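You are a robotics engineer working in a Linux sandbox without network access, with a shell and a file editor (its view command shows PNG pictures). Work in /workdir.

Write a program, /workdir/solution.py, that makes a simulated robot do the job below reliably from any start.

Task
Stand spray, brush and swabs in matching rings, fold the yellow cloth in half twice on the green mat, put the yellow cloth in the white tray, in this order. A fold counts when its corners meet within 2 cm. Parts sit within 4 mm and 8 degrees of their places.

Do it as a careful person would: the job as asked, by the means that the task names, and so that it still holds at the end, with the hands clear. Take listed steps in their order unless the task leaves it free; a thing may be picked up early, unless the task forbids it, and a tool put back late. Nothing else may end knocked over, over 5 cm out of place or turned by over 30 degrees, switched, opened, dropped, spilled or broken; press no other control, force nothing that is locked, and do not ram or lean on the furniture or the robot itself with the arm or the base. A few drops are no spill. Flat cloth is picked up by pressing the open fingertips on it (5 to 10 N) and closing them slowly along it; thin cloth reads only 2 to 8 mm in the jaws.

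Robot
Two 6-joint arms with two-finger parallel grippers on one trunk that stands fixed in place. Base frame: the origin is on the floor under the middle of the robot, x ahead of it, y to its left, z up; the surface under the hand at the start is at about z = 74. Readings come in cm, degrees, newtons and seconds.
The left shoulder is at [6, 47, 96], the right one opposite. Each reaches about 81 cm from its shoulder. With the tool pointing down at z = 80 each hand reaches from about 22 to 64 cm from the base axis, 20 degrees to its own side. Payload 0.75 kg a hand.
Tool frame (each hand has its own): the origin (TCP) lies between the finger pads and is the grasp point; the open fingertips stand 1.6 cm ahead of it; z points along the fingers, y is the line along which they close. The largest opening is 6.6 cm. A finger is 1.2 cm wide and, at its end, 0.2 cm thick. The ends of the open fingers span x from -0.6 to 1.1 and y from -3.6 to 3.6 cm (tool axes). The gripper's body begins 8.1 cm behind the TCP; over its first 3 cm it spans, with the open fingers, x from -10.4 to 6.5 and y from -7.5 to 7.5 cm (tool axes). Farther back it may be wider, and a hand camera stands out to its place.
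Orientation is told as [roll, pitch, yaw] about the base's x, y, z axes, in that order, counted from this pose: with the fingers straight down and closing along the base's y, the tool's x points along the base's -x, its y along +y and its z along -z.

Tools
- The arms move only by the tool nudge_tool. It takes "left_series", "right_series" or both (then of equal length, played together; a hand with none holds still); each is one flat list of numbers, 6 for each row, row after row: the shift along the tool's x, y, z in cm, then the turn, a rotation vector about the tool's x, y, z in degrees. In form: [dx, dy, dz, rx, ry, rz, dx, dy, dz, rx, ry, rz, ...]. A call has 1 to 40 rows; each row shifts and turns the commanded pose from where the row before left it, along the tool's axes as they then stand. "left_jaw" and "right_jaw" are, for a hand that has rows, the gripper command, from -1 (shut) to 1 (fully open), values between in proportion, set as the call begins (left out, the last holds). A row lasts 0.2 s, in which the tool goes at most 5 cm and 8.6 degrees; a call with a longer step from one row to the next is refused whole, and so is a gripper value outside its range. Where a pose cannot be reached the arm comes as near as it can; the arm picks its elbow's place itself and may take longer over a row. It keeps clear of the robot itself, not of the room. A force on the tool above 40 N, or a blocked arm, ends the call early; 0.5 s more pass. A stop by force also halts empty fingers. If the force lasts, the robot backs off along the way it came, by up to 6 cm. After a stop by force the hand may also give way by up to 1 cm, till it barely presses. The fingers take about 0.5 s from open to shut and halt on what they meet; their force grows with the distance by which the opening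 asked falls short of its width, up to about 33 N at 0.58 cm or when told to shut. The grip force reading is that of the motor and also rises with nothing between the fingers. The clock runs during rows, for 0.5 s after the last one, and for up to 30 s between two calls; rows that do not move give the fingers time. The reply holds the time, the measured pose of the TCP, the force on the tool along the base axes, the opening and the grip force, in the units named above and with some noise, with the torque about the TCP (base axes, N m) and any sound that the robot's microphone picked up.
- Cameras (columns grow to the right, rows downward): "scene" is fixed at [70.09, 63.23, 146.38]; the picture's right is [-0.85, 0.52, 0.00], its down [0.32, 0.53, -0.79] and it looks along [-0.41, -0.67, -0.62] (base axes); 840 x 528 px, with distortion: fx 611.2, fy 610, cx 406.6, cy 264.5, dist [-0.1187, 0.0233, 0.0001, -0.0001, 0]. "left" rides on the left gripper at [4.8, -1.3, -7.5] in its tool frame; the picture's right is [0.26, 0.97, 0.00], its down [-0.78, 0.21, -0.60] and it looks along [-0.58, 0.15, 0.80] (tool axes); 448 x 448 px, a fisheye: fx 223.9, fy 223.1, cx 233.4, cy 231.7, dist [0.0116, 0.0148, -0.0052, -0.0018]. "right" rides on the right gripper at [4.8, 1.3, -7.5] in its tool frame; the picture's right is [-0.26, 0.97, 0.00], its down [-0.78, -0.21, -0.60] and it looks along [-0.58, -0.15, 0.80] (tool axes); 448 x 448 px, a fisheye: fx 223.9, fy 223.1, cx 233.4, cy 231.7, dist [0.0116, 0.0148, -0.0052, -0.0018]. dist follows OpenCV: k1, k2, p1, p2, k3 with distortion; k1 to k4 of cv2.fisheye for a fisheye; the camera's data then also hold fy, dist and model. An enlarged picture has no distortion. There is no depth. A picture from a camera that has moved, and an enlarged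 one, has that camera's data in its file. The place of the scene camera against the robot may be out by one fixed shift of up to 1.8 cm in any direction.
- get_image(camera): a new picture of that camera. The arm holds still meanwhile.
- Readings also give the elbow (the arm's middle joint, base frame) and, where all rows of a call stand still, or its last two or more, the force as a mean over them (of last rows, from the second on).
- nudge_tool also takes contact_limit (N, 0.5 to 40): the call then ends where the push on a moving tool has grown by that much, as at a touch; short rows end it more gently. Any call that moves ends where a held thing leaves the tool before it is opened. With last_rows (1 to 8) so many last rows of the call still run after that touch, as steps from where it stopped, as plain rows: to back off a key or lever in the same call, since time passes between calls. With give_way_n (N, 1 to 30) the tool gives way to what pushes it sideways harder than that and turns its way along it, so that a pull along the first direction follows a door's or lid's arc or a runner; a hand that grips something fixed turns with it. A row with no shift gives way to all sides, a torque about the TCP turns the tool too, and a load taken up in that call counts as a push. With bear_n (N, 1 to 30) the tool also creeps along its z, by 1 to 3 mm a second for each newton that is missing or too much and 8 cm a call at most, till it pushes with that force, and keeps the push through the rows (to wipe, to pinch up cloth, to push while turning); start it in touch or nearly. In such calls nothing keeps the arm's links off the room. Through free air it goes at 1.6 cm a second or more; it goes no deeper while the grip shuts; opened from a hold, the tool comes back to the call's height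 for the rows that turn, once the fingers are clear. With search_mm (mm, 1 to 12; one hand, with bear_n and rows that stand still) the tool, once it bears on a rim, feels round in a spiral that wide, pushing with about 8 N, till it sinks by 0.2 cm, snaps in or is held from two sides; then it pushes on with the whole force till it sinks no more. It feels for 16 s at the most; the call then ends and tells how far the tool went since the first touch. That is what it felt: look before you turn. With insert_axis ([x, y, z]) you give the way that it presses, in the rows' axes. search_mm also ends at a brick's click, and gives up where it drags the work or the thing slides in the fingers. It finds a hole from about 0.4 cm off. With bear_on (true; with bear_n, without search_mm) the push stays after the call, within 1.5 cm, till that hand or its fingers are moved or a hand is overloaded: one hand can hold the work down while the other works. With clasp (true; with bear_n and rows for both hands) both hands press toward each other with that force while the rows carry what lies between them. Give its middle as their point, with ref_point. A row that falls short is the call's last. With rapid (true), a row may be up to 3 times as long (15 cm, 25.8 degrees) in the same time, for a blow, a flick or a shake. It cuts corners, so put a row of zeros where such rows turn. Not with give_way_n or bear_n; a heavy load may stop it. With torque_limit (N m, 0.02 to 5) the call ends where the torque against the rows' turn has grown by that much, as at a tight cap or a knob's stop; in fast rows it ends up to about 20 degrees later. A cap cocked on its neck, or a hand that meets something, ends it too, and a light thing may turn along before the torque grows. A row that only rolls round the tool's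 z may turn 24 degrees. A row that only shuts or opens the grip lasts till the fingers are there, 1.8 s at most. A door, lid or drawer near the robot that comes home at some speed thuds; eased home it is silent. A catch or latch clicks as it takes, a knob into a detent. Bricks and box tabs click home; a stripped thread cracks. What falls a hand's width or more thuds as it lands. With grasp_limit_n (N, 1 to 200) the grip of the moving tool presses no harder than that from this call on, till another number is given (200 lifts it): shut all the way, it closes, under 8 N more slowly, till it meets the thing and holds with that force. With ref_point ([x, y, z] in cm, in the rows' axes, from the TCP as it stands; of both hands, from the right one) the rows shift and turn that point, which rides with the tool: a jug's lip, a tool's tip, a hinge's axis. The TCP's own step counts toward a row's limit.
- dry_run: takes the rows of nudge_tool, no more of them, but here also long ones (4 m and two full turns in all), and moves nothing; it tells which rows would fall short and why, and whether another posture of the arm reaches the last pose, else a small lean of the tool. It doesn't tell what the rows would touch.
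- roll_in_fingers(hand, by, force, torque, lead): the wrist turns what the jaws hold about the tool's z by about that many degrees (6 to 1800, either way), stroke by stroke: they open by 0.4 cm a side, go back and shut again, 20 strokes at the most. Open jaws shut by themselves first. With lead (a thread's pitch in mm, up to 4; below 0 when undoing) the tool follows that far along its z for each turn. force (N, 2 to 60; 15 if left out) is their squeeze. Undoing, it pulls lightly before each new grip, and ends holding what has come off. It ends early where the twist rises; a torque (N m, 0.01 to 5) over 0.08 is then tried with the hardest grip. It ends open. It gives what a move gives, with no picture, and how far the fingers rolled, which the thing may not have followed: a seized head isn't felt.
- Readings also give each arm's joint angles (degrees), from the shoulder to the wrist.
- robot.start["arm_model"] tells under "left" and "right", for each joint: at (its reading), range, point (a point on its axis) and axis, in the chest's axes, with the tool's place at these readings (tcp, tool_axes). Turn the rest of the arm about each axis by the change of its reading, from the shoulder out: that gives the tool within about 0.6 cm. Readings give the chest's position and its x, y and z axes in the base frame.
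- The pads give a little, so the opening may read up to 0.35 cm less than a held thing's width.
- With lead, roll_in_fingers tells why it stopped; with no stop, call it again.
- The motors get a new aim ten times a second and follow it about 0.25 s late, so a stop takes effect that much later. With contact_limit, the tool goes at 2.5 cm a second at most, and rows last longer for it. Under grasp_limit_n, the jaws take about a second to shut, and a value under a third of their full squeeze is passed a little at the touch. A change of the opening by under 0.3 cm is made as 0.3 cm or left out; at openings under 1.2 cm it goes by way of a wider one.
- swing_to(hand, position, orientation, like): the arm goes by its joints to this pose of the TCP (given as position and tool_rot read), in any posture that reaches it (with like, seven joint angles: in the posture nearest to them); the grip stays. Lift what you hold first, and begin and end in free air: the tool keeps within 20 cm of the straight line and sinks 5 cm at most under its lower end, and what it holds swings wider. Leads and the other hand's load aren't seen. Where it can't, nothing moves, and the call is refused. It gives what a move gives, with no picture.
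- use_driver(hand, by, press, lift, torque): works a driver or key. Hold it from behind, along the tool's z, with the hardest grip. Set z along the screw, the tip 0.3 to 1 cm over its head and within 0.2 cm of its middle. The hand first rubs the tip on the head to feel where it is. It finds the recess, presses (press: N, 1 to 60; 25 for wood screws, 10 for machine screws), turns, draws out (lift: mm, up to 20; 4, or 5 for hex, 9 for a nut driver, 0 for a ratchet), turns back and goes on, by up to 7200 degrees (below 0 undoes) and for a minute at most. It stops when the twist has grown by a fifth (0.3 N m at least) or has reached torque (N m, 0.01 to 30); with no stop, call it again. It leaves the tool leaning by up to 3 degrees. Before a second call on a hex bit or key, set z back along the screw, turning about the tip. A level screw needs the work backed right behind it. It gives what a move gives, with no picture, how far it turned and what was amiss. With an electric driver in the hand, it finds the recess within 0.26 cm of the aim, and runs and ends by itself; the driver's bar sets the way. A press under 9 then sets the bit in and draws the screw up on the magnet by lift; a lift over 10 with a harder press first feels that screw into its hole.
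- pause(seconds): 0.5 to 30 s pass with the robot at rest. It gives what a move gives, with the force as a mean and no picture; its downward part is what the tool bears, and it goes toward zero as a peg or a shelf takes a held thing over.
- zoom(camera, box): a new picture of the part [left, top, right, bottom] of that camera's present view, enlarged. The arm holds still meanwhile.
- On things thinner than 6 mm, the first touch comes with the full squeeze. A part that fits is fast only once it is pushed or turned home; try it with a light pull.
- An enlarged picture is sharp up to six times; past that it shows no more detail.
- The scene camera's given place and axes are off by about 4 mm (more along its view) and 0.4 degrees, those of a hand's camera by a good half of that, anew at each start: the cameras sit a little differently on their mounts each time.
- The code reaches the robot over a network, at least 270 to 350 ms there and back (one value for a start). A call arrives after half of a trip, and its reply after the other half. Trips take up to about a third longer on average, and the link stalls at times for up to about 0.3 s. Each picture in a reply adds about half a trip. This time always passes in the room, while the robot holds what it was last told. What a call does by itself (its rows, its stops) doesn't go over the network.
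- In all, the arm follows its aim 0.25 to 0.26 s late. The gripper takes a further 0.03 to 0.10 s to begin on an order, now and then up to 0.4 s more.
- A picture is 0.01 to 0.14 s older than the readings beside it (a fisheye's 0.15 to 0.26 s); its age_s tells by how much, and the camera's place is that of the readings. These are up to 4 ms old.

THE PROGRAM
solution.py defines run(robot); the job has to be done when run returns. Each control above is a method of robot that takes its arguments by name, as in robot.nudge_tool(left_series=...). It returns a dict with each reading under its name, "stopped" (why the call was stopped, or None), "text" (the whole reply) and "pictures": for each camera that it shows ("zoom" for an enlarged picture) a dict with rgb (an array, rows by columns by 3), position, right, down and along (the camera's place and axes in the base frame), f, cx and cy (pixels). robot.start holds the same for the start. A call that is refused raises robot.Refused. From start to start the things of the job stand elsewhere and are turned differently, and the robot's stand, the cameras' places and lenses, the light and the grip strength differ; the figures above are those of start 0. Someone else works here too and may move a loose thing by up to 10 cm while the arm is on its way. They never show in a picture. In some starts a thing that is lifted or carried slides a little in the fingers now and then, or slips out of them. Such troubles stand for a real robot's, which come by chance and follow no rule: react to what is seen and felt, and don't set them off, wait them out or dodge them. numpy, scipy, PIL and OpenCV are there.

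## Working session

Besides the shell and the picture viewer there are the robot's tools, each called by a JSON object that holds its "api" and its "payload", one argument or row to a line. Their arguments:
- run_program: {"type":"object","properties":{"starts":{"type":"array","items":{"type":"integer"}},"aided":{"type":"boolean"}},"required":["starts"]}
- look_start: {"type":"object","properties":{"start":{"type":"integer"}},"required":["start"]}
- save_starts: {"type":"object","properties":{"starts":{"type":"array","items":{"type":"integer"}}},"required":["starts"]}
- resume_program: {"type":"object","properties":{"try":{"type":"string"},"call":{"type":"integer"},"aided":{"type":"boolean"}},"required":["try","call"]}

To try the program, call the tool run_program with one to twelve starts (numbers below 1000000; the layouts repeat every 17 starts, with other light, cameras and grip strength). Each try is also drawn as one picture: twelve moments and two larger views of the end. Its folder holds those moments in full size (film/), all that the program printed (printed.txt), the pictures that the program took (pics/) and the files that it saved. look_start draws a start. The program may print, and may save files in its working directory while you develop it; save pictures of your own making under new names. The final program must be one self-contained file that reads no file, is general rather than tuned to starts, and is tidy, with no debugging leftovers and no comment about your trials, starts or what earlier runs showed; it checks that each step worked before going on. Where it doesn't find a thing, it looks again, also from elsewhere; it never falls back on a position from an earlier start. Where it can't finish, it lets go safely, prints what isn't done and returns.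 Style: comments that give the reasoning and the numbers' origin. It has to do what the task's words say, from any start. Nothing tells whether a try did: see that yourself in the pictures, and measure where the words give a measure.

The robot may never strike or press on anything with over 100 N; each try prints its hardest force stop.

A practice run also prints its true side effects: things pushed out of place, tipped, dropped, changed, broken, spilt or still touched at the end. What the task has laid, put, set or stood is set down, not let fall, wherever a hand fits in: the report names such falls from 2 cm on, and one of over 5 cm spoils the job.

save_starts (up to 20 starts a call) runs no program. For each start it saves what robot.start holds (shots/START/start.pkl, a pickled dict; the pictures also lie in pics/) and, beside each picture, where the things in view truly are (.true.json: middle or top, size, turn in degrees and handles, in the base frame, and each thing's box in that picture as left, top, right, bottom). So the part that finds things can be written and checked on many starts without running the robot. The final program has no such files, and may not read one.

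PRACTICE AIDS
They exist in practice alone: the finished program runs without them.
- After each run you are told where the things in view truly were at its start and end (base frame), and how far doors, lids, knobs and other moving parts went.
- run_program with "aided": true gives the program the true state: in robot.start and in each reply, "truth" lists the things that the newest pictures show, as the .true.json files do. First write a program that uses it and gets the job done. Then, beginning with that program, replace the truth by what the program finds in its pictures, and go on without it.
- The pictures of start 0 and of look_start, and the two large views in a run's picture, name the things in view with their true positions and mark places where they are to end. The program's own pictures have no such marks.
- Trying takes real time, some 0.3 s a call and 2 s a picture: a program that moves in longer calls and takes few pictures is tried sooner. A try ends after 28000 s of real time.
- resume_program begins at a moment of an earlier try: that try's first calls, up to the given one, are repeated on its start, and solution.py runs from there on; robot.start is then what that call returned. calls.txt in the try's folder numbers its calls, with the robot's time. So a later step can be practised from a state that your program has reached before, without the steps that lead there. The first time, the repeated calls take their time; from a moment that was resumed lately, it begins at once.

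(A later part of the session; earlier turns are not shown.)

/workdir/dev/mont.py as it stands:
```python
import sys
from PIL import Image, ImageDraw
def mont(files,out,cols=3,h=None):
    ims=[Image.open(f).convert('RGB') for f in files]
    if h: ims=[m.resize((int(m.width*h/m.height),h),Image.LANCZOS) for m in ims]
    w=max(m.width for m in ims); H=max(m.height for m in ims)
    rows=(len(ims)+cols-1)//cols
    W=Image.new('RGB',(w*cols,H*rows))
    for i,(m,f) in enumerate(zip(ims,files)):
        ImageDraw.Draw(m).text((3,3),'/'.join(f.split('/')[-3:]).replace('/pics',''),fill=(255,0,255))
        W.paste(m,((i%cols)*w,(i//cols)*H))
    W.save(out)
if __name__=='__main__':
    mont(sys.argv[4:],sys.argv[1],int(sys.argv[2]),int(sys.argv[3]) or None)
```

```bash
cd /workdir && cp solution.py /workdir/dev/sol_048.py && head -c 6000 runs/048_start100014/out.txt | cut -c1-200; echo ------; grep -E 'RESULT' runs/048_start100005/out.txt | cut -c1-120; echo -----; grep -vE 'locate|SEE|stance' runs/048_start100010/out.txt | tail -42 | cut -c1-190
```

```text
#3 t=3 locate left [-0.21  0.27 -0.38] [ 0.22  1.79 -0.81] 335
#4 t=3 locate right [-0.52 -0.16 -0.32] [1.33 0.67 0.18] 303
#4 t=3 mat [46.97  7.84 74.2 ] 0.0 [ 0.16  0.21 -0.38] [-0.16 -0.21 -0.32]
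#6 t=6 tray marks 0 0 0 0.0
#8 t=10 locate right [ 0.1  -0.09  0.05] [-0.12 -1.22 -0.3 ] 96
#9 t=10 tray marks 25 25 69 0.8277221560714716
#9 t=10 tray True [ 51.44 -25.39] 0.0 0.75 hand -0.17 [-0.2 -0.2] None
#9 t=10 found spray [ 62.8  -22.11  73.79] 0.71 0.94 None
#9 t=10 found brush [ 58.12 -20.79  73.64] 0.63 1.0 None
#9 t=10 found swabs [ 67.36 -28.23  73.69] 0.9 1.0 None
#9 t=10 plan spray [  1.5 -11.3  25.    1.1]
#11 t=16 see spray [ 63.12 -21.99  73.6 ] 0.88 None
#13 t=19 see spray [ 62.96 -21.94  73.79] 0.58 None
#15 t=21 see spray [ 62.91 -21.92  73.84] 0.42 None
#19 t=29 locate right [-0.    0.05  0.03] [ 0.37  0.06 -0.06] 82
#20 t=29 tray False [ 51.34 -25.37] 0.1 0.84 hand 0.07 [-0.5  0.5] None
#20 t=29 found spray [ 62.62 -22.11  73.7 ] 0.67 0.9 None
#20 t=29 found brush [ 57.92 -20.81  73.64] 0.66 1.0 None
#20 t=29 found swabs [ 67.1  -28.25  73.61] 0.9 1.0 None
#20 t=29 plan spray [  1.5 -11.2  25.    1.1]
#22 t=34 see spray [ 63.01 -21.94  73.77] 0.68 None
#24 t=37 see spray [ 62.84 -21.93  73.88] 0.58 None
#26 t=39 see spray [ 62.89 -21.94  73.83] 0.44 None
#30 t=46 locate right [0.03 0.02 0.05] [ 0.27 -0.36  0.05] 83
#31 t=46 tray False [ 51.37 -25.35] 0.2 0.84 hand -0.01 [-0.4  0.4] None
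#31 t=46 found spray [ 62.62 -22.09  73.73] 0.68 0.92 None
#31 t=46 found brush [ 57.92 -20.79  73.64] 0.66 1.0 None
#31 t=46 found swabs [ 67.14 -28.21  73.62] 0.9 1.0 None
#31 t=46 plan spray [  1.5 -11.2  25.    1.1]
#33 t=52 see spray [ 63.07 -21.99  73.62] 0.64 None
#35 t=54 see spray [ 62.96 -21.91  73.95] 0.62 None
#37 t=56 see spray [ 62.75 -21.89  74.13] 0.36 None
#41 t=64 locate right [0.03 0.03 0.05] [ 0.33 -0.36  0.04] 80
#42 t=64 tray False [ 51.4  -25.33] 0.2 0.84 hand -0.03 [-0.3  0.4] None
#42 t=64 found spray [ 62.64 -22.07  73.74] 0.68 0.9 None
#42 t=64 found brush [ 57.94 -20.76  73.64] 0.66 1.0 None
#42 t=64 found swabs [ 67.17 -28.18  73.62] 0.9 1.0 None
#42 t=64 plan spray [  1.5 -11.2  25.    1.1]
#44 t=69 see spray [ 63.06 -21.97  73.64] 0.74 None
#46 t=72 see spray [ 62.94 -21.89  73.82] 0.58 None
#48 t=74 see spray [ 62.77 -21.85  74.04] 0.34 None
#52 t=82 locate right [0.03 0.02 0.04] [ 0.26 -0.39  0.03] 81
#53 t=82 tray False [ 51.45 -25.32] 0.2 0.83 hand -0.04 [-0.3  0.3] None
#53 t=82 found spray [ 62.69 -22.05  73.77] 0.69 0.9 None
#53 t=82 found brush [ 57.98 -20.76  73.67] 0.66 1.0 None
#53 t=82 found swabs [ 67.22 -28.16  73.65] 0.9 1.0 None
#53 t=82 plan spray [  1.5 -11.2  25.    1.1]
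#55 t=87 see spray [ 63.14 -21.95  73.61] 0.68 None
#57 t=90 see spray [ 62.96 -21.89  73.92] 0.56 None
#59 t=92 see spray [ 62.76 -21.81  74.19] 0.52 None
#63 t=100 locate right [0.02 0.02 0.04] [ 0.28 -0.28 -0.03] 82
#64 t=100 tray False [ 51.45 -25.29] 0.2 0.83 hand -0.01 [-0.3  0.4] None
#64 t=100 found spray [ 62.71 -22.01  73.74] 0.69 0.88 None
#64 t=100 found brush [ 58.   -20.72  73.66] 0.67 1.0 None
#64 t=100 found swabs [ 67.23 -28.14  73.62] 0.9 1.0 None
#64 t=100 plan spray [  1.5 -11.2  25.    1.1]
#66 t=104 see spray [ 63.17 -21.9   73.61] 0.68 None
#68 t=107 see spray [ 63.04 -21.83  73.86] 0.62 None
#70 t=109 see spray [ 62.98 -21.84  73.92] 0.36 None
#72 t=114 Trouble the spray could not be stood in the ring
------
#17 t=24 RESULT spray 0.0 None None
#22 t=32 RESULT spray 0.0 None None
#51 t=74 RESULT spray 0.53 None None
#78 t=114 RESULT brush 0.6 None None
#113 t=163 RESULT swabs 0.8 None None
#245 t=395 RESULT spray 0.0 None None
#247 t=398 RESULT brush 0.13 None None
#249 t=400 RESULT swabs 0.6 None None
-----
#111 t=179 DRAG1 l[1.3 0.4] r[1.3 0. ]
#116 t=190   touch left 0 [ 0.29 -0.02 -0.43] [-3.9, 2.3, 8.6]
#116 t=190   touch right 0 [0.09 0.14 0.05] [-3.4, -5.2, 5.8]
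#117 t=192   dragged [-0.3 -0.8] [ 0.3 -0.2]
#118 t=193   dragged [-0.  -0.1] [ 0.2 -0.1]
#126 t=201   lips left [0. 0.] [-0.2  0.1 -0.3 -0.5]
#129 t=205   lips right [0. 0.] [ 0.   0.1 -0.6 -0.5]
#134 t=213   rim [ 0.   -0.12]
#136 t=218   touch right 0 [-0.01  0.2   0.15] [-4.3, -8.1, 7.5]
#140 t=224    text: stopped in row 2 (right hand): the held thing left the tool; the commanded pose is now the measured one ['stopped in row 2 (right hand): the held thing left the tool; the
#143 t=228 PINCHED 0 0.23 d 3.0
#146 t=238 TOP a [0. 0. 0.] b [0. 0. 0.] z [0. 0.] max 0.0 c0 [0. 0. 0.]
#146 t=238   top [-1.5 -2.3 -0.2]
#148 t=241 TOP a [0. 0. 0.] b [0. 0. 0.] z [0. 0.] max 0.0 c0 [0. 0. 0.]
#148 t=241   top [-1.1 -0.8 -0.3]
#150 t=243 TOP a [0. 0. 0.] b [0. 0. 0.] z [0. 0.] max 0.0 c0 [0. 0. 0.]
#150 t=243   top [-1.2 -0.1 -0.6]
#157 t=260 TOP a [0. 0. 0.] b [0. 0. 0.] z [0. 0.] max 0.0 c0 [0. 0. 0.]
#157 t=260 EVEN [0.5 3.2]
#161 t=270   touch left 0 [ 0.11  0.18 -0.65] [-3.1, 1.4, 8.1]
#162 t=272   dragged [-0.4 -0.3]
#163 t=273   dragged [ 0.  -0.1]
#167 t=278 TOP a [0. 0. 0.] b [0. 0. 0.] z [0. 0.] max 0.0 c0 [0. 0. 0.]
#167 t=278 EVEN [1.  1.5]
#175 t=288 tray False [ 51.57 -23.79] 0.6 0.29 hand -0.2 [ 1.1 -2.1] None
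#175 t=288 tray marks 0 25 0 0.0
#178 t=292 tray False [ 51.62 -24.19] 6.1 0.34 hand -0.08 [ 0.8 -0.1] None
#178 t=292 tray marks 0 25 0 0.0
#181 t=296 tray False [ 51.22 -24.04] 4.8 0.31 hand 0.36 [ 0.2 -0.5] None
#181 t=296 tray marks 15 25 82 0.5328266066252748
#181 t=296 tray True [ 51.62 -25.42] -0.1 0.63 hand 0.21 [-0.3  0.7] None
#183 t=303   rim [0.05 0.3 ]
#185 t=308   touch right 30 [0.12 0.41 0.63] [-1.2, -3.3, 6.1]
#191 t=317 PINCHED 30 0.3 d 1.7
#191 t=317 GRIPPED a [0. 0. 0.] b [0. 0. 0.] z [0. 0.] max 0.0 c0 [0. 0. 0.]
#196 t=334 TRAY a [0. 0. 0.] b [0. 0. 0.] z [0. 0.] max 0.0 c0 [0. 0. 0.]
#199 t=336 IN WELL [1. 0.]
#202 t=340 TOP a [0. 0. 0.] b [0. 0. 0.] z [0. 0.] max 0.0 c0 [0. 0. 0.]
#205 t=343 TOP a [0. 0. 0.] b [0. 0. 0.] z [0. 0.] max 0.0 c0 [0. 0. 0.]
#208 t=346 TOP a [0. 0. 0.] b [0. 0. 0.] z [0. 0.] max 0.0 c0 [0. 0. 0.]
#211 t=350 TOP a [0. 0. 0.] b [0. 0. 0.] z [0. 0.] max 0.0 c0 [0. 0. 0.]
#211 t=350 Trouble the four corners of the cloth were not seen to meet
```

```bash
cd /workdir && cat src/h_fold.py
```

```text
def CORNERS(rig, look=True):  # dbg
    if look and LOG.truth: rig.look()  # dbg
    return np.array(TRUE('yellow cloth')) if LOG.truth else np.zeros((4, 3))  # dbg
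def STACK(rig, tag, a, look=True):  # dbg
    k = CORNERS(rig, look)[[0, 3, 2, 1]]; d = (k - k[0]) @ np.array([a, np.cross(a, UP), UP]).T  # dbg
    P(tag, 'a', d[1:, 0].round(1), 'b', d[1:, 1].round(1), 'z', d[2:, 2].round(1), 'max %.1f' % max(length(p - q) for p in k for q in k), 'c0', k[0]); return d  # dbg
# ---------------------------------------------------------------- folding the cloth and putting it away

HALF_CLOTH = 16.15   # the cloth is 32.3 cm square
MEET = 2.0           # the task's measure for the corners of a fold
NIP = 3.75           # fingers this far apart raise one ridge; from farther apart it may rise beside their middle
# The inner layer takes the shorter way round the second crease, so it ends 1.1 to 1.4 cm beyond the outer one
# (measured). The four corners lie closest if the first fold's top layer is laid a little to the left, and the
# second fold's top corner stops short of it.
LEAD, SHORT = 0.35, 0.95
SWING_END = MAT_TOP + 3.3   # the tips' height at the end of the second fold: over the ridge that the first nip left


class Folder(Fingers):
    def see(self, layers):
        """The cloth's outline, from both hands' cameras and the scene camera, nearer or higher if need be."""
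        bench, rig = self.bench, self.rig
        for ahead, height in ((-5 if layers > 1 else -11, 20), (-14, 28), (2, 24)):
            bench.travel({hand: hand.within_reach((bench.mat.middle + [ahead, 15 * hand.side, height], tool_axes(0)))
                          for hand in rig.hands}, jaws={hand: 0 for hand in rig.hands}, step=4.0)
            views = [bench.locate(hand) for hand in rig.hands] + [rig.look()]
            outline = cloth_outline(views, bench.mat, MAT_TOP + layers * LAYER)
            if outline is not None:
                LOG.keep('see', *views); P('SEE', layers, Sheet(outline).size, Sheet(outline).middle[:2], round(bearing(Sheet(outline).away), 1))  # dbg
                return Sheet(outline), views
        raise Trouble("the yellow cloth was not found")

    def watch(self, hand, corner, side):
        """Post a hand's camera over a far corner and a little outside it, from where the layers' edges show."""
        self.bench.travel({hand: hand.within_reach((corner + [5, 6 * side, 16], tool_axes(0)))},
                          jaws={hand: 0}, step=4.0)
        return self.bench.locate(hand)

    # ---- The first fold. The far corners lie at the end of the arms' reach, so the cloth is taken by its
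    # middle line instead: it hangs in two equal halves, and is laid down toward the robot.

    def nip_stance(self, hand, corners, rim):
        """The stance across the middle of a side edge, as near to that edge as the things in the tray allow."""
        along = unit(corners[1] - corners[0])
        out = np.cross(UP, along) * hand.side
        # The ridge rises 0.25 cm nearer than the fingers' middle (measured). As much again makes sure that a
        # fold that goes wrong has its top layer too short, which is easier to put right than too long.
        middle = corners.mean(0) + along * 0.5
        middle = middle + along * V['bias'][hand.side < 0]  # dbg
        for inset in np.arange(1.3, 5, 0.3):
            spot = middle + out * ((rim - middle) @ out - inset) - along * NIP / 2
            t = Touch(hand, at_height(spot, MAT_TOP + LAYER), along, -90 * hand.side)
            room = clearance(t.pose(t.middle(NIP), t.axes), NIP, self.bench.obstacles())
            if room > 1.3:
                break
        P('  stance', hand.name, round(inset, 1), round(room, 1), t.lean)  # dbg
        return t

    def nip(self, hands, sheet):
        """Nip the cloth at its side edges. Returns the touches; None if it doesn't lie where it was seen."""
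        sides = [[0, 3] if hand.side > 0 else [1, 2] for hand in hands]
        rims = [sheet.rim(sheet.corners[side].mean(0), sheet.left * hand.side) for hand, side in zip(hands, sides)]
        views = self.hover([self.nip_stance(hand, sheet.corners[side], rim)
                            for hand, side, rim in zip(hands, sides, rims)], NIP, 7.0, shut=True)
        touches = []
        for hand, side, rim, view in zip(hands, sides, rims, views):
            corners = [outermost(view, sheet.corners[k], sum(sheet.normals[k]), 2.0) for k in side]
            LOG.keep('hover1_' + hand.name, view)  # dbg
            rim = rim_in(view, rim, sheet.left * hand.side, 1.5)
            if rim is None or corners[0] is None or corners[1] is None:
                P('UNSEEN', hand.name, rim, corners)  # dbg
                return None
            touches.append(self.nip_stance(hand, np.array(corners), rim))
        self.press(touches, NIP, 8)   # the task's 5 to 10 N
        self.gather(touches, 8)
        self.lift(touches, 2.0)
        P('NIP', [t.hand.opening for t in touches])  # dbg
        return touches

    def take_by_the_middle(self):
        for _ in range(5):
            sheet, _ = self.see(1)
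            touches = self.nip(self.rig.hands, sheet)
            if touches is None:
                continue
            for k in (0, 1, 0, 1):   # an empty hand tries again while the other keeps its hold
                if not touches[k].holds:
                    touches[k], = self.nip([touches[k].hand], sheet) or [touches[k]]
            if all(t.holds for t in touches):
                return touches
            self.let_go(touches)
        raise Trouble("the cloth could not be picked up")

    def first_fold(self):
        mat = self.bench.mat
        touches = self.take_by_the_middle()
        away, left = heading(mat.yaw), heading(mat.yaw + 90)
        start = {t: t.point for t in touches}
        middle, span = sum(start.values()) / 2, level(start[touches[0]] - start[touches[1]])
        yaw = wrap(bearing(left) - bearing(span))
        # The spine goes 4.3 cm within the mat's near edge, and as far to the right as the mat allows, where
        # the right hand can follow all of it in the second fold.
        laid = mat.middle - away * 16.5 - left * np.clip(mat.middle[1] - 1, 0, 3) + UP * 0.6
        # Each half hangs 13.7 cm below the tips. Setting out 5 cm beyond that draws both halves out straight.
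        hung = laid + away * (13.7 + 5.0) + UP * (13.7 + 2)

        def lifted(t, share):
            return at_height(start[t], start[t][2] + share * (hung - start[t])[2]), t.axes

        def carried(t, share):
            rotation = turn(UP * yaw * share)
            point = middle + (hung - middle) * share + rotation @ span * t.hand.side / 2
            return at_height(point, hung[2]), rotation @ t.axes

        def lowered(t, share):
            point = hung + level(laid - hung) * share + UP * (laid - hung)[2] * share ** 1.4
            return point + left * length(span) / 2 * t.hand.side, turn(UP * yaw) @ t.axes

        self.follow(touches, lifted, np.linspace(0.2, 1, 5))
        self.follow(touches, carried, np.linspace(0.2, 1, 5), 1.5)
        self.follow(touches, lowered, np.linspace(0, 1, 13)[1:])
        P('LAID', [t.hand.opening for t in touches])  # dbg
        self.let_go(touches)

    def lips(self, sheet, hand, wide):
        """The top corner at a hand's end of the first fold, and the spine there. None if the corner doesn't show.

        Also returns how far that corner lies within the outline's side, and how far beyond the bottom layer.
        """
        out, away, corner = sheet.left * hand.side, sheet.away, sheet.corners[3 if hand.side > 0 else 2]
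        close = self.rig.enlarge(hand, self.watch(hand, corner, hand.side), [corner - out - away], 6)
        top = top_corner(close, corner, out, away)
        LOG.image(close.rgb, 'lip'); LOG.keep('lip_' + hand.name, close, corner=corner, out=out, away=away)  # dbg
        if top is None:
            P('  lips', hand.name, None)  # dbg
            return None

        def rim(view, point, way):
            seen = rim_in(view, sheet.rim(point, way), way, 1.5)
            return sheet.rim(point, way) if seen is None else seen

        within, short = ((rim(close, top - other * 2, way) - top) @ way for way, other in ((out, away), (away, out)))
        # A top layer that is too long hides the bottom one, but it makes the fold wider by half of its excess.
        lip, spine = (rim(wide, corner - out * 3.5 - away * 8, way) for way in (away, -away))
        excess = 2 * ((lip - spine) @ away - HALF_CLOTH - 0.1)   # the crease bulges by 0.1 cm
        c = CORNERS(self.rig); k = 3 if hand.side > 0 else 2; P('  lips', hand.name, (np.array([sheet.left, sheet.away]) @ (c[k] - c[3 - k])).round(1), np.round([within, short, excess, 2 * ((top - spine) @ away - HALF_CLOTH)], 1))  # dbg
        return top, spine, within, -short if short > 0.45 else excess * (excess > 1.0)

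    def square_up(self):
        """Check the first fold, and slide its top layer to rights. Returns the cloth as it then lies."""
        for rounds_left in range(7, -1, -1):
            sheet, views = self.see(2)
            ends = [self.lips(sheet, hand, view) for hand, view in zip(self.rig.hands, views)]
            if None in ends:
                continue
            tops, spines, within, beyond = zip(*ends)
            # The cloth is no true square: folded straight, its top layer lies about 0.75 cm to the right.
            miss = LEAD - (within[1] - within[0])
            good = max(np.abs(beyond)) < 0.8 and abs(miss) < 0.65
            if good or (rounds_left < 3 and max(np.hypot(beyond, miss)) < 1.5):
                return sheet
            # The cloth buckles ahead of a finger, so it is always drawn from the side that it is to go to.
            if max(beyond) > 0:
                # Too far back does no harm: a layer that falls short can be drawn exactly to its place.
                strokes = {hand: (spine + sheet.away * (excess + 4), -sheet.away * (excess + 1))
                           for hand, spine, excess in zip(self.rig.hands, spines, beyond) if excess > 0}
            else:
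                # Drawn sideways, the layer also turns, so that its leading corner loses a third of the way.
                turned = miss - 0.5 * (beyond[0] - beyond[1])
                strokes = {hand: (top - (sheet.left * hand.side + sheet.away) * 3,
                                  sheet.left * miss * 1.15 + sheet.away * (max(turned * hand.side, 0) / 3 - excess))
                           for hand, top, excess in zip(self.rig.hands, tops, beyond)}
            P('DRAG1', *[h.name[0] + str((np.array([sheet.left, sheet.away]) @ s[1]).round(1)) for h, s in strokes.items()])  # dbg
            self.drag(strokes, MAT_TOP + 2 * LAYER)
        raise Trouble("the corners of the first fold don't meet")

    # ---- The second fold. The right hand takes the right end of the spine, where it gets both layers. It
    # turns that corner over along a diagonal, and then swings it round to the left end of the spine, so that
    # the crease rolls on to the middle line and the free corners follow, drawn out flat.

    def pinch(self, hand, find_rim, rim, out, depth, layers, roll, force):
        """Pinch all layers at a folded edge: one fingertip pins them, the other sweeps in over the mat.

        Returns the touch; None if the edge isn't where it was seen, or wasn't caught.
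        """
        z = MAT_TOP + layers * LAYER * 0.8
        opening = (depth + 1.2) / np.cos(np.radians(roll))   # the outer tip lands 1.2 cm beside the cloth
        t = Touch(hand, at_height(rim - out * depth, z), out, 0, roll)
        view, = self.hover([t], opening)
        seen = find_rim(view)
        LOG.keep('hover_' + hand.name, view); P('  rim', None if seen is None else (seen - rim)[:2])  # dbg
        if seen is None:
            return None
        t.spot = at_height(seen - out * depth, z)
        self.press([t], opening, force)
        self.sweep([t], opening, force)
        self.lift([t], 1.0)
        P('PINCHED', t.lean, hand.opening, 'd %.1f' % ((seen - t.spot) @ out))  # dbg
        return t if t.holds else None

    def second_fold(self):
        rig = self.rig
        for _ in range(4):
            sheet = self.square_up()
            a, b = sheet.left, sheet.away
            spine = sheet.rim(sheet.middle, -b)
            left_end, right_end = (spine + a * ((sheet.rim(spine + b * 4, way) - spine) @ a) for way in (a, -a))
            out = -unit(a + b)

            def corner(view):
                """Where the two edges cross, less the 0.5 cm by which the cloth is rounded off there."""
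                side, near = rim_in(view, right_end + b * 3.5, -a, 1.5), rim_in(view, right_end + a * 3.5, -b, 1.5)
                return None if side is None or near is None else side + b * ((near - side) @ b) - out * 0.5

            whole = self.watch(rig.left, sheet.corners[3], 1)
            bottom = outermost(rig.enlarge(rig.left, whole, [sheet.corners[3]], 6), sheet.corners[3], a + b, 2.0)
            t = None if bottom is None else self.pinch(rig.right, corner, right_end - out * 0.5, out, 2.9, 2, 10, 7)
            if t:
                break
        else:
            raise Trouble("the cloth could not be gripped for the second fold")

        axes = self.swing(t, level(left_end + right_end) / 2, a, b)
        for _ in range(7):
            top, outer = self.stack_corner(rig.left, whole, bottom - a, a, b)
            if top is None:
                break
            short, beyond = (bottom - top) @ a - SHORT, (top - bottom) @ b
            if (outer - bottom) @ a > 0.25:   # the inner layer already peeps out over the bottom one
                short = min(short, 0.5 - (outer - bottom) @ a)
            P('  top', np.round([(top - bottom) @ a, beyond, (outer - bottom) @ a], 1))  # dbg
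            if short < 0.5 and abs(beyond) < 0.5:
                break
            # The corner goes up to 1.6 times as far as the hand, and cloth can be drawn on but not pushed back.
            # The top half pivots at the crease's far end: what the corner lies too far away, a turn takes back.
            axes = turn(-UP * np.degrees(0.6 * beyond / HALF_CLOTH)) @ axes
            goal = at_height(t.point + 0.6 * (a * max(short, 0) - (a + b) * beyond), SWING_END)
            rig.move({t.hand: [t.within_reach(goal, axes)]}, step=0.5, hold=1)
        if not t.holds:
            raise Trouble("the cloth slipped out of the fingers in the second fold")
        rig.move({t.hand: [t.within_reach(at_height(t.point, MAT_TOP + 1.8), axes)]}, step=0.5)
        self.let_go([t])
        self.bench.travel({rig.right: self.bench.parked(rig.right)}, step=4.0)
        self.even_up(rig.left, bottom, a, b)

    def stack_corner(self, hand, whole, guess, a, b):
        """The top corner of the twice folded cloth and the corner that lies farthest out along a; or None, None."""
        close = self.rig.enlarge(hand, whole, [guess], 6.5)
        top = top_corner(close, guess, a, b)
        outer = None if top is None else outermost(close, top + a * 1.5, a + b / 2, 4.0)
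        LOG.keep('top', close, bottom=guess + a); LOG.image(close.rgb, 'top'); STACK(self.rig, 'TOP', a)  # dbg
        return (None, None) if outer is None else (top, outer)

    def even_up(self, hand, corner, a, b):
        """Check that the four corners meet, and draw the top one out if it falls short of the others."""
        apart = np.inf
        for attempt in range(4):
            whole = self.watch(hand, corner + (a + b) * (attempt if apart == np.inf else 0), 1)
            top, outer = self.stack_corner(hand, whole, corner - a, a, b)
            if top is None:
                continue
            before, apart = apart, length(outer - top) - 0.15   # an edge's shadow begins that far within it
            P('EVEN', np.round([(outer - top) @ a, (outer - top) @ b], 1))  # dbg
            # Once the crease has no slack left, a stroke takes the lower layers along, and does no good.
            if apart < MEET - 0.2 or apart > before - 0.4 or attempt == 3:
                break
            self.drag({hand: (top - (a + b) * 3, unit(outer - top) * (apart - 1))}, corner[2] + 2 * LAYER)
        if apart > MEET + 0.2:
            raise Trouble("the four corners of the cloth were not seen to meet")

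    def swing(self, t, hinge, a, b):
        """Turn the gripped corner over and swing it round the middle of the spine. Returns the hand's last axes."""
        grip, low, high = level(t.spot), t.point[2], MAT_TOP + 2.3   # the tips keep the pinched corner over the cloth

        def image(angle):
            """The grip mirrored in a crease at an angle to the middle line, with slack at first and a pull at last."""
            normal = turn(-UP * angle) @ a
            return grip + normal * (2 * (hinge - grip) @ normal + np.interp(angle, [0, 45], [0.8, -1.0]))

        def over(t, x):
            share = (1 - np.cos(np.pi * x)) / 2
            height = low + (high - low) * share + 6 * np.sin(np.pi * x)
            return grip + (image(45) - grip) * share + UP * height, t.rolled(t.roll * (1 - share))

        def swung(t, angle):
            height = high + (SWING_END - high) * smooth_step((20 - angle) / 14)
            return image(angle) + UP * height, turn(UP * (90 - 2 * angle)) @ t.rolled(0)

        # It stops 3 degrees early: cloth can be drawn on to its place, but not pushed back.
        self.follow([t], over, np.linspace(0.05, 1, 20))
        self.follow([t], swung, np.linspace(43, 3, 20))
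        return swung(t, 3)[1]

    # ---- Into the tray. A folded cloth that hangs falls open, so it is drawn by its last fold, which holds
    # all four layers: along the mat, over the tray's wall and down into the well.

    def put_in_tray(self):
        bench, rig, hand = self.bench, self.rig, self.rig.right
        # A steep roll gets the outer finger under the stack, so that no layer is drawn in more than the others.
        # If that catches nothing, the grip goes deeper and flatter.
        for depth, roll, force in ((1.3, 40, 4), (1.6, 30, 5), (2.0, 20, 6), (2.4, 12, 7), (2.9, 10, 7)):
            sheet, _ = self.see(4)
            bench.travel({rig.left: bench.parked(rig.left)}, step=4.0)
            bench.find_tray()
            out, extent = -sheet.left, (sheet.outline - sheet.middle) @ sheet.away
            rim = sheet.rim(sheet.middle + sheet.away * (extent.max() + extent.min()) / 2, out)
            t = self.pinch(hand, lambda view: rim_in(view, rim, out, 2.0), rim, out, depth, 4, roll, force)
            if t is None:
                continue
            STACK(rig, 'GRIPPED', -out)  # dbg
            self.draw_in(t)
            self.let_go([t], 1.6)   # opened wider, the outer finger would push the tray's wall
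            a, b = heading(bench.tray.yaw + 90), heading(bench.tray.yaw)
            STACK(rig, 'TRAY', a)  # dbg
            if LOG.truth: P('well', (np.array(LOG.truth['yellow cloth']['centre']) - bench.tray.well)[:2], 'top', LOG.truth['yellow cloth']['top_z'], 'tray moved', (np.array(TRUE('white tray')[0]) - bench.tray.middle)[:2])  # dbg
            if self.lies_in_well():
                return self.even_up(hand, at_height(bench.tray.well + (a + b) * 8, TRAY_FLOOR + 2 * LAYER), a, b)
        raise Trouble("the folded cloth could not be laid in the tray")

    def draw_in(self, t):
        tray = self.bench.tray
        onward = heading(tray.yaw - 90)
        end = at_height(tray.well + onward * 6.9, TRAY_FLOOR + 1.0)   # half the folded cloth, less what is gripped
        # The cloth trails its grip like a cart whose axle lies 11 cm behind. That point is led along a smooth
        # curve, which ends square to the well; the hand keeps ahead of it along the tangent.
        trail, landing = 11, 5
        first, last = level(t.spot - t.out * trail), level(end - onward * (trail + landing))
        third = length(last - first) / 3
        knots = np.array([first, first + t.out * third, last - onward * third, last])

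        def axes(way, share):
            """The roll goes over to -12 degrees, which keeps the outer finger off the tray's far wall."""
            roll = t.roll * (1 - share) + V['roll'] * share
            return (turn(UP * wrap(bearing(way) - bearing(t.out))) @ turn(np.cross(UP, t.out) * roll)
                    @ tool_axes(t.yaw, t.lean * (1 - share)))

        def drawn(t, x):
            weights = np.array([(1 - x) ** 2, 2 * x * (1 - x), x * x])
            way = unit(weights @ np.diff(knots, axis=0))
            point = weights @ (knots[:3] + x * np.diff(knots, axis=0))
            return at_height(point + way * trail, MAT_TOP + 3 + 4 * smooth_step(x / 0.6)), axes(way, x)

        def landed(t, x):
            return end - onward * landing * (1 - x) + UP * (MAT_TOP + 7 - end[2]) * (1 - x ** 1.4), axes(onward, 1)

        self.follow([t], drawn, np.linspace(0, 1, 21), 1.0)
        self.follow([t], landed, np.linspace(0.2, 1, 5), 1.0)

    def lies_in_well(self):
        """Whether the middle of the well is covered, and no cloth hangs out over its walls."""
        bench, hand, tray = self.bench, self.rig.right, self.bench.tray
        bench.travel({hand: (at_height(tray.well, TABLE + 20), tool_axes(0))}, jaws={hand: 0})
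        views = [bench.locate(hand), self.rig.look()]
        grid = table_grid(tray.well, WELL_SIZE / 2 + 3, 0.5)
        off_middle = np.abs((grid - tray.well) @ turn(UP * tray.yaw))[:, :2].max(1)
        shares = []
        for points in (grid[off_middle < 6] + UP, grid[off_middle > WELL_SIZE / 2 + 1.5] + UP * 2):
            shown = np.array([view.shows(points) for view in views])
            yellow = np.array([is_yellow(view.colours(points)) for view in views])
            shares.append((yellow & shown).any(0).mean())
        P('IN WELL', np.round(shares, 2)); LOG.keep('well', *views, well=tray.well, yaw=tray.yaw)  # dbg
        return shares[0] > 0.8 and shares[1] < 0.03
```

```bash
cd /workdir && ls runs/048_start100014/pics | head -30 | tr '\n' ' '; echo; head -30 runs/048_start100005/out.txt | cut -c1-140; ls runs/048_start100005/pics | grep png | sed -n '1,16p;$p' | tr '\n' ' '; ls runs/048_start100005/pics | grep png | tail -5; cat src/d_solids.py
```

```text
000_left.json 000_left.png 000_right.json 000_right.png 000_scene.json 000_scene.png 001_scene.json 001_scene.png 003_left.json 003_left.png 004_right.json 004_right.png 007_scene.json 007_scene.png 009_right.json 009_right.png 010_scene.json 010_scene.png 013_right.json 013_right.png 015_right.json 015_right.png 017_right.json 017_right.png 023_right.json 023_right.png 024_scene.json 024_scene.png 026_right.json 026_right.png 
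#3 t=3 locate left [ 0.42  0.   -0.3 ] [-3.81  0.75  2.19] 335
#4 t=3 locate right [1.07 0.78 0.17] [-4.19 -5.04  2.77] 236
#4 t=3 mat [47.27  7.84 74.2 ] 0.0 [-0.33 -0.39 -0.3 ] [0.33 0.39 0.17]
#6 t=6 tray marks 4 1 3 0.26387460758554854
#8 t=10 locate right [-0.   -0.12 -0.09] [-0.91  0.08 -0.11] 74
#9 t=10 tray marks 25 25 165 0.484577776991717
#9 t=10 tray True [ 52.23 -25.7 ] -1.7 0.37 hand 0.33 [-1.2 -0.4] None
#11 t=14 locate right [-0.28  0.14 -0.23] [0.11 2.18 1.37] 139
#12 t=14 tray marks 25 25 40 0.6112970086913561
#12 t=14 tray True [ 51.84 -24.94] 3.8 0.44 hand -0.21 [-0.  -0.5] None
#14 t=18 locate right [-0.15  0.   -0.16] [-0.61  0.13  1.69] 54
#15 t=18 tray marks 25 25 164 0.5782969225019453
#15 t=18 tray True [ 52.79 -25.4 ] -0.3 0.78 hand 0.42 [-0.9  0.5] None
#15 t=18 found spray [ 60.12 -21.73  74.03] 0.36 0.15 None
#15 t=18 found brush [ 62.23 -37.02  73.8 ] 0.5 1.0 None
#15 t=18 found swabs [ 60.02 -27.87  73.8 ] 0.72 1.0 None
#17 t=24 RESULT spray 0.0 None None
#19 t=26 locate right [-0.21 -0.04 -0.07] [ 1.27 -1.1   1.05] 210
#20 t=26 tray False [ 52.42 -24.99] -0.1 0.62 hand -0.21 [ 0.5 -0.7] None
#20 t=26 tray marks 25 25 203 0.7110551222088277
#20 t=26 tray True [ 52.26 -25.03] 0.1 0.62 hand -0.37 [ 0.4 -0.7] None
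#20 t=26 found spray [ 59.59 -23.03  73.98] 0.32 0.15 None
#20 t=26 found brush [ 61.75 -36.68  73.82] 0.61 1.0 None
#20 t=26 found swabs [ 59.73 -27.61  73.93] 0.73 0.98 None
#22 t=32 RESULT spray 0.0 None None
#24 t=35 locate right [-0.   -0.16 -0.2 ] [-2.11  1.68 -1.39] 50
#25 t=35 tray False [ 52.84 -24.51] 0.1 0.3 hand 0.21 [ 0.2 -0.5] None
#25 t=35 tray marks 25 0 0 0.0
#27 t=39 locate right [-0.09 -0.02 -0.12] [-0.62  1.57 -0.44] 81
#28 t=39 tray False [ 52.07 -25.21] -0.1 0.8 hand 0.2 [-0.4 -0.2] None
000_left.png 000_right.png 000_scene.png 001_scene.png 003_left.png 004_right.png 007_scene.png 009_right.png 010_scene.png 012_right.png 013_scene.png 015_right.png 016_scene.png 019_right.png 021_right.png 022_scene.png 280_right.png 273_right.png
274_zoom.png
276_right.png
278_right.png
280_right.png
# ---------------------------------------------------------------- round things and their rings

class Item:
    """A round thing that goes into the ring of its colour. All sizes are measured on the things."""

    def __init__(self, name, colour, radius, body, crown, height, grip, slot, telltale):
        self.name, self.colour = name, colour
        self.radius, self.body = radius, body       # the coloured cylinder
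        self.crown, self.height = crown, height     # radius and top of the cap, bristles or swab heads
        self.grip = grip                            # where the fingers take it, from its foot
        self.slot = slot                            # its ring's place, left of the middle ring
        self.telltale = telltale                    # colour and height of a part that shows well over the ring
        self.bore, self.rim = radius + 0.075, radius + 0.405

    def outline(self, foot, axis, eye):
        """The edges of the coloured cylinder: (colour, points, outward normals)."""
        edge = limb(foot, axis, self.radius, eye)
        bevel = 0.15
        foot_seen = (eye - foot) @ axis < 0
        span = (edge, 360 - edge) if foot_seen else (-edge, edge)
        points, normals = arc(foot + axis * bevel, axis, self.radius - bevel, eye, *span, 18)
        return [(self.colour, *flanks(foot, axis, self.radius, 0.3, self.body - 0.3, eye, 16)),
                (self.colour, points + bevel * normals, normals)]

    def outline_over_ring(self, foot, eye):
        return [(self.colour, *flanks(foot, UP, self.radius, RING_HEIGHT + 0.6, self.body - 0.2, eye, 12))]

    def ring_outline(self, foot, eye, filled=False):
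        """The ring against the tray, and its lit top face against its shaded walls."""
        edge, top = limb(foot, UP, self.rim, eye), foot + UP * RING_HEIGHT
        near = [(self.colour, *flanks(foot, UP, self.rim, 0.3, RING_HEIGHT - 0.3, eye, 7)),
                (self.colour, *arc(foot, UP, self.rim, eye, -edge, edge, 16)),
                ("white", *arc(top, UP, self.rim, eye, -edge, edge, 16))]
        if filled:
            return near + self.outline_over_ring(foot, eye)
        bore, outward = arc(top, UP, self.bore, eye, 0, 350, 36)
        return near + [(self.colour, *arc(top, UP, self.rim, eye, edge, 360 - edge, 16)), ("white", bore, -outward)]

    def surface(self, foot, axis):
        return np.r_[tube(foot, axis, self.radius, 0, self.body), tube(foot, axis, self.crown, self.body, self.height)]


# The grip leaves the fingertips over the ring when the thing is home, and lies over its centre of mass.
ITEMS = (Item("spray", "blue", 1.6, 7.8, 1.0, 11.2, 6.0, 6.6, ("blue", 7.2)),
         Item("brush", "red", 1.1, 5.3, 0.95, 8.5, 4.9, 0.0, ("black", 7.7)),
         Item("swabs", "black", 1.4, 6.7, 1.25, 8.0, 5.2, -6.2, ("black", 5.8)))
RING_HEIGHT = 3.0
TRAY_FLOOR, TRAY_RIM = TABLE + 0.4, TABLE + 2.4
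TRAY_SIZE, WALL, WELL_SIZE = np.array([25.9, 20.6]), 0.33, 19.9
# From the tray's middle, along it and to its left: the middle ring, and the middle of the well for the cloth.
RING_FROM_MIDDLE, WELL_FROM_MIDDLE = np.array([10.1, -0.2, 0]), np.array([-2.7, 0, 0])


def limb(foot, axis, radius, eye):
    """The angle, from the side that faces the eye, at which a cylinder turns out of sight."""
    return np.degrees(np.arccos(min(radius / length(np.cross(eye - foot, axis)), 0.99)))


def spokes(axis, first, angles):
    angles = np.radians(angles)[:, None]
    return np.cos(angles) * first + np.sin(angles) * np.cross(axis, first)


def arc(middle, axis, radius, eye, start, end, count):
    """Points of a circle, with the outward normals of the planes in which the eye sees it there."""
    radial = spokes(axis, across(axis, eye - middle), np.linspace(start, end, count))
    points = middle + radius * radial
    normals = unit(np.cross(np.cross(axis, radial), points - eye))
    return points, normals * np.sign((normals * radial).sum(1))[:, None]


def flanks(foot, axis, radius, low, high, eye, count):
    edge = limb(foot, axis, radius, eye)
    normals = np.repeat(spokes(axis, across(axis, eye - foot), [-edge, edge]), count, 0)
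    return foot + radius * normals + np.tile(np.linspace(low, high, count), 2)[:, None] * axis, normals


def tube(foot, axis, radius, low, high):
    radial = spokes(axis, across(axis, np.array([0.48, 0.6, 0.64])), np.arange(0, 360, 30))
    levels = np.linspace(low, high, int((high - low) / 0.7) + 2)
    return (foot + radius * radial + levels[:, None, None] * axis).reshape(-1, 3)


# Weights on red, green and blue that make the step from a grey ground to each colour about 1, once it is
# divided by the brightness. "white" is for a lit face beside a shaded one.
TINTS = {"blue": np.array([-3.0, 0, 3.0]), "red": np.array([2.2, -2.2, 0]), "black": -np.ones(3), "white": np.ones(3)}


def brightness(colours):
    return colours.sum(-1) + 40   # the 40 keeps the grain of dark pixels down


def tint(colours, colour):
    return -np.log(brightness(colours)) if colour == "black" else colours @ TINTS[colour] / brightness(colours)


def contrast(views, outline):
    """How well an outline that may be 3 mm off parts its colour from the ground: 0 to about 1."""
    total, count = 0.0, 10.0   # an outline that is hardly seen gets no high mark
    for view in views:
        for colour, points, normals in outline(view.eye):
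            if colour != "white":
                inside, outside = view.colours(points - 0.35 * normals), view.colours(points + 0.35 * normals)
                step = tint(inside, colour) - tint(outside, colour)
                seen = view.shows(points + 0.35 * normals)
                total += np.clip(step / 0.5, -0.5, 1)[seen].sum()
                count += seen.sum()
    return total / count


def coloured(views, colour, points):
    """Which points show a colour in some view."""
    found = np.zeros(points.shape[:-1], bool)
    for view in views:
        colours = view.colours(points)
        if colour == "black":   # no hue to go by: it is what is much darker than most of the picture
            match = brightness(colours) < 0.58 * np.median(brightness(view.smooth[view.blocked == 0]))
        else:
            match = tint(colours, colour) > 0.5
        found |= match & view.shows(points)
    return found


def table_grid(middle, half, step):
    steps = np.arange(-half, half + 1e-6, step)
    return at_height(middle, TABLE) + np.stack(np.meshgrid(steps, steps, [0.0]), -1).reshape(-1, 3)


def nearest_edges(view, colour, points, normals, reach):
    """How far along its normal each point's edge lies, whether there is one, and the picture's grain in cm."""
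    pixel = length(points - view.eye).mean() / view.f[0]
    half, span = max(1.2 * pixel, reach / 8), max(reach, 2.5 * pixel)
    offsets = np.linspace(-span, span, 25)
    inside, outside = (view.colours(points[:, None] + (offsets + side * half)[:, None] * normals[:, None])
                       for side in (-1, 1))
    # From afar only a step toward the right colour counts. Close by, any sharp step does: gloss washes
    # the colour out at a cylinder's sides, and a thing in its ring has the same colour on both.
    steps = (inside - outside) @ TINTS[colour] if reach > 0.2 else 2.5 * length(inside - outside)
    steps /= brightness(inside.mean(1))[:, None]
    peak = np.argmax(steps * (1 - 0.35 * (offsets / span) ** 2), 1)
    height = steps[np.arange(len(points)), peak]
    mass = np.clip(steps - 0.6 * height[:, None], 0, None) + 1e-9
    mass *= np.abs(offsets - offsets[peak][:, None]) < 1.5 * half
    return mass @ offsets / mass.sum(1), (height > 0.1) & (peak > 0) & (peak < 24), pixel


def fit_edges(views, outline, spread, reach=1.0):
    """Least squares fit of outline(x, view) to the edges in some views, from x = 0 give or take `spread`.

    Returns x and the share of the visible outline that then lies on an edge.
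    """
    x, prior = np.zeros(len(spread)), np.diag(np.array(spread, float) ** -2)
    for limit in np.r_[np.geomspace(reach, 0.15, 5), 0.1, 0.1]:
        slopes, misses, weights, fits = [], [], [], []
        for view in views:
            varied = [outline(x + 1e-3 * step, view) for step in np.eye(len(x))]
            for part, (colour, points, normals) in enumerate(outline(x, view)):
                miss, found, pixel = nearest_edges(view, colour, points, normals, limit)
                seen = view.shows(points)
                noise = np.hypot(0.8 * pixel, 0.015)
                scale = max(limit / 4, noise)
                slopes.append(np.stack([((other[part][1] - points) * normals).sum(1) / 1e-3 for other in varied], 1))
                misses.append(miss)
                weights.append((found & seen) / (1 + (miss / scale) ** 2) ** 2 / noise ** 2)
                fits.append((found & (np.abs(miss) < 1.5 * scale))[seen])
                LOG.edges(view, points, seen, found & (np.abs(miss) < 1.5 * scale), limit == reach and part == 0 and view is views[0])  # dbg
        slopes, misses, weights, fits = map(np.concatenate, (slopes, misses, weights, fits))
        x = x + np.linalg.solve(slopes.T * weights @ slopes + prior, slopes.T @ (weights * misses) - prior @ x)
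    LOG.draw(slopes.T * weights @ slopes + prior)  # dbg
    return x, fits.sum() / max(len(fits), 20)


def fit_item(views, item, foot, axis, spread, lean, reach=1.0):
    """An item's foot and axis near a guess, and how well they fit. It leans about the place of the grip."""
    first = across(axis, np.array([0.48, 0.6, 0.64]))
    sideways = np.array([first, np.cross(axis, first)])

    def place(x):
        leant = unit(axis + np.radians(x[3:]) @ sideways)
        return foot + x[:3] + item.grip * (axis - leant), leant

    x, fit = fit_edges(views, lambda x, view: item.outline(*place(x), view.eye), [*spread, lean, lean], reach)
    return *place(x), fit


class Tray:
    """The tray, placed by the foot of its middle ring and the bearing from its well to its rings."""

    def __init__(self, foot, yaw, filled):
        self.foot, self.yaw, self.filled = foot, yaw, filled   # filled: the items that stand in it
        self.middle = foot - turn(UP * yaw) @ RING_FROM_MIDDLE
        self.well = self.middle + turn(UP * yaw) @ WELL_FROM_MIDDLE

    def ring(self, item):
        return self.foot + heading(self.yaw + 90) * item.slot

    def holds(self, points, margin=0.0):
        local = (points - self.middle) @ turn(UP * self.yaw)
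        return (np.abs(local[..., :2]) < TRAY_SIZE / 2 + margin).all(-1)

    def surface(self):
        return np.concatenate([tube(self.ring(item), UP, item.rim, 2, RING_HEIGHT) for item in ITEMS]
                              + [item.surface(self.ring(item), UP) for item in self.filled])

    def walls(self):
        """Both edges of the walls' tops, which are lit even where the rings stand in deep shade."""
        (long, wide), points, normals = (TRAY_SIZE - WALL) / 2, [], []
        divider = WELL_FROM_MIDDLE[0] + (WELL_SIZE + WALL) / 2
        for angle, distance, half in ((0, long, wide), (0, divider, wide), (180, long, wide),
                                      (90, wide, long), (270, wide, long)):
            normal = heading(self.yaw + angle)
            line = np.outer(np.linspace(1 - half, half - 1, 14), np.cross(UP, normal))
            for side in (1, -1):
                points.append(at_height(self.middle, TRAY_RIM) + normal * (distance + side * WALL / 2) + line)
                normals.append(np.tile(normal * side, (14, 1)))
        return "white", np.concatenate(points), np.concatenate(normals)

    def outline(self, eye):
        return [part for item in ITEMS for part in item.ring_outline(self.ring(item), eye, item in self.filled)]

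    def fitted(self, view, about):
        """The tray as a hand's camera shows it near this guess, and how well it fits.

        It lies flat on the table, so what it seems to float or slant is the hand's own error: the shift and
        turn about a point that take this error out are returned too.
        """
        def varied(x):
            return Tray(self.foot + [x[0], x[1], 0], self.yaw + x[2], self.filled), UP * x[3], turn([x[4], x[5], 0])

        def outline(x, view):
            tray, shift, rotation = varied(x)
            return [(colour, about + (points - about - shift) @ rotation, normals)
                    for colour, points, normals in tray.outline(view.eye) + [tray.walls()]]

        x, fit = fit_edges([view], outline, [1.0, 1.0, 4.0, 0.4, 1.5, 1.5], 1.0)
        return *varied(x), fit


def find_tray(views, grid, filled):
    """The tray from its blue and its red ring, which nothing else matches as a pair; or None."""
    def best_rings(item):
        feet = grid + UP * (TRAY_FLOOR - TABLE)
        wall = tube(np.zeros(3), UP, (item.bore + item.rim) / 2, RING_HEIGHT, RING_HEIGHT)[:12]
        feet = feet[coloured(views, item.colour, feet + UP * 2.2)]
        feet = feet[coloured(views, item.colour, feet[:, None] + wall).mean(1) > 0.4]
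        marks = [contrast(views, lambda eye: item.ring_outline(foot, eye, item in filled)) for foot in feet]
        return feet[np.argsort(marks)[::-1][:25]]

    blue, red = ITEMS[:2]
    reds, blues = best_rings(red), best_rings(blue)
    trays = [Tray(r, bearing(b - r) - 90, filled) for r in reds for b in blues
             if abs(length(b - r) - blue.slot) < 0.4]
    marks = [contrast(views, tray.outline) for tray in trays]
    P('tray marks', len(reds), len(blues), len(trays), np.max(marks, initial=0))  # dbg
    return trays[np.argmax(marks)] if trays and max(marks) > 0.3 else None


def find_standing(views, item, grid):
    """The best place on the grid for an upright item, and its mark."""
    feet = grid[coloured(views, item.colour, grid + UP * 1.5)]
    feet = feet[coloured(views, item.colour, feet[:, None] + np.outer([0.3, 3.0, item.body - 0.6], UP)).sum(1) >= 2]
    marks = [contrast(views, lambda eye: item.outline(foot, UP, eye)) for foot in feet]
    return (feet[np.argmax(marks)], max(marks)) if marks else (None, 0.0)


# ---------------------------------------------------------------- room for the gripper

# Lower and upper corners in the tool frame: the fingers' rail, the wrist, and the housing and the
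# camera that stand out on either side (the camera is taken on both sides of the middle).
GRIPPER_BOXES = np.array([[[-3.2, -7.7, -12.0], [3.2, 7.7, -8.1]], [[-4.0, -4.0, -24.0], [4.0, 4.0, -12.0]],
                          [[-10.8, -2.6, -14.0], [-3.0, 2.6, -8.1]], [[3.0, -2.8, -10.0], [6.5, 2.8, -6.5]]])


def clearance(pose, opening, points):
    """The least distance from the gripper to some points."""
    local = (points - pose[0]) @ pose[1]
    x, y, z = np.abs(local[:, 0]), np.abs(local[:, 1]) - opening / 2, local[:, 2]
    width = np.clip((TIP - z) / 5.1, 0, 1)   # the wedge of finger_corners
    beyond = np.c_[x - 0.6 - 2.1 * width, np.maximum(-y, y - 0.3 - 2.4 * width), np.maximum(z - TIP, -8.1 - z)]
    boxes = np.maximum(GRIPPER_BOXES[:, :1] - local, local - GRIPPER_BOXES[:, 1:])
    outside = np.concatenate([beyond[None], boxes])
    return (length(np.maximum(outside, 0)) + np.minimum(outside.max(-1), 0)).min()


def backed(pose, distance):
    return pose[0] - distance * pose[1][:, 2], pose[1]


def raised(pose, height):
    return pose[0] + UP * height, pose[1]
```

```bash
cd /workdir && A=runs/048_start100014/pics; B=runs/048_start100005/pics; python3 dev/mont.py /tmp/m.png 4 400 $A/009_right.png $A/013_right.png $A/015_right.png $A/017_right.png $B/009_right.png $B/015_right.png $B/276_right.png $B/278_right.png
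```

```text
(no output)
```

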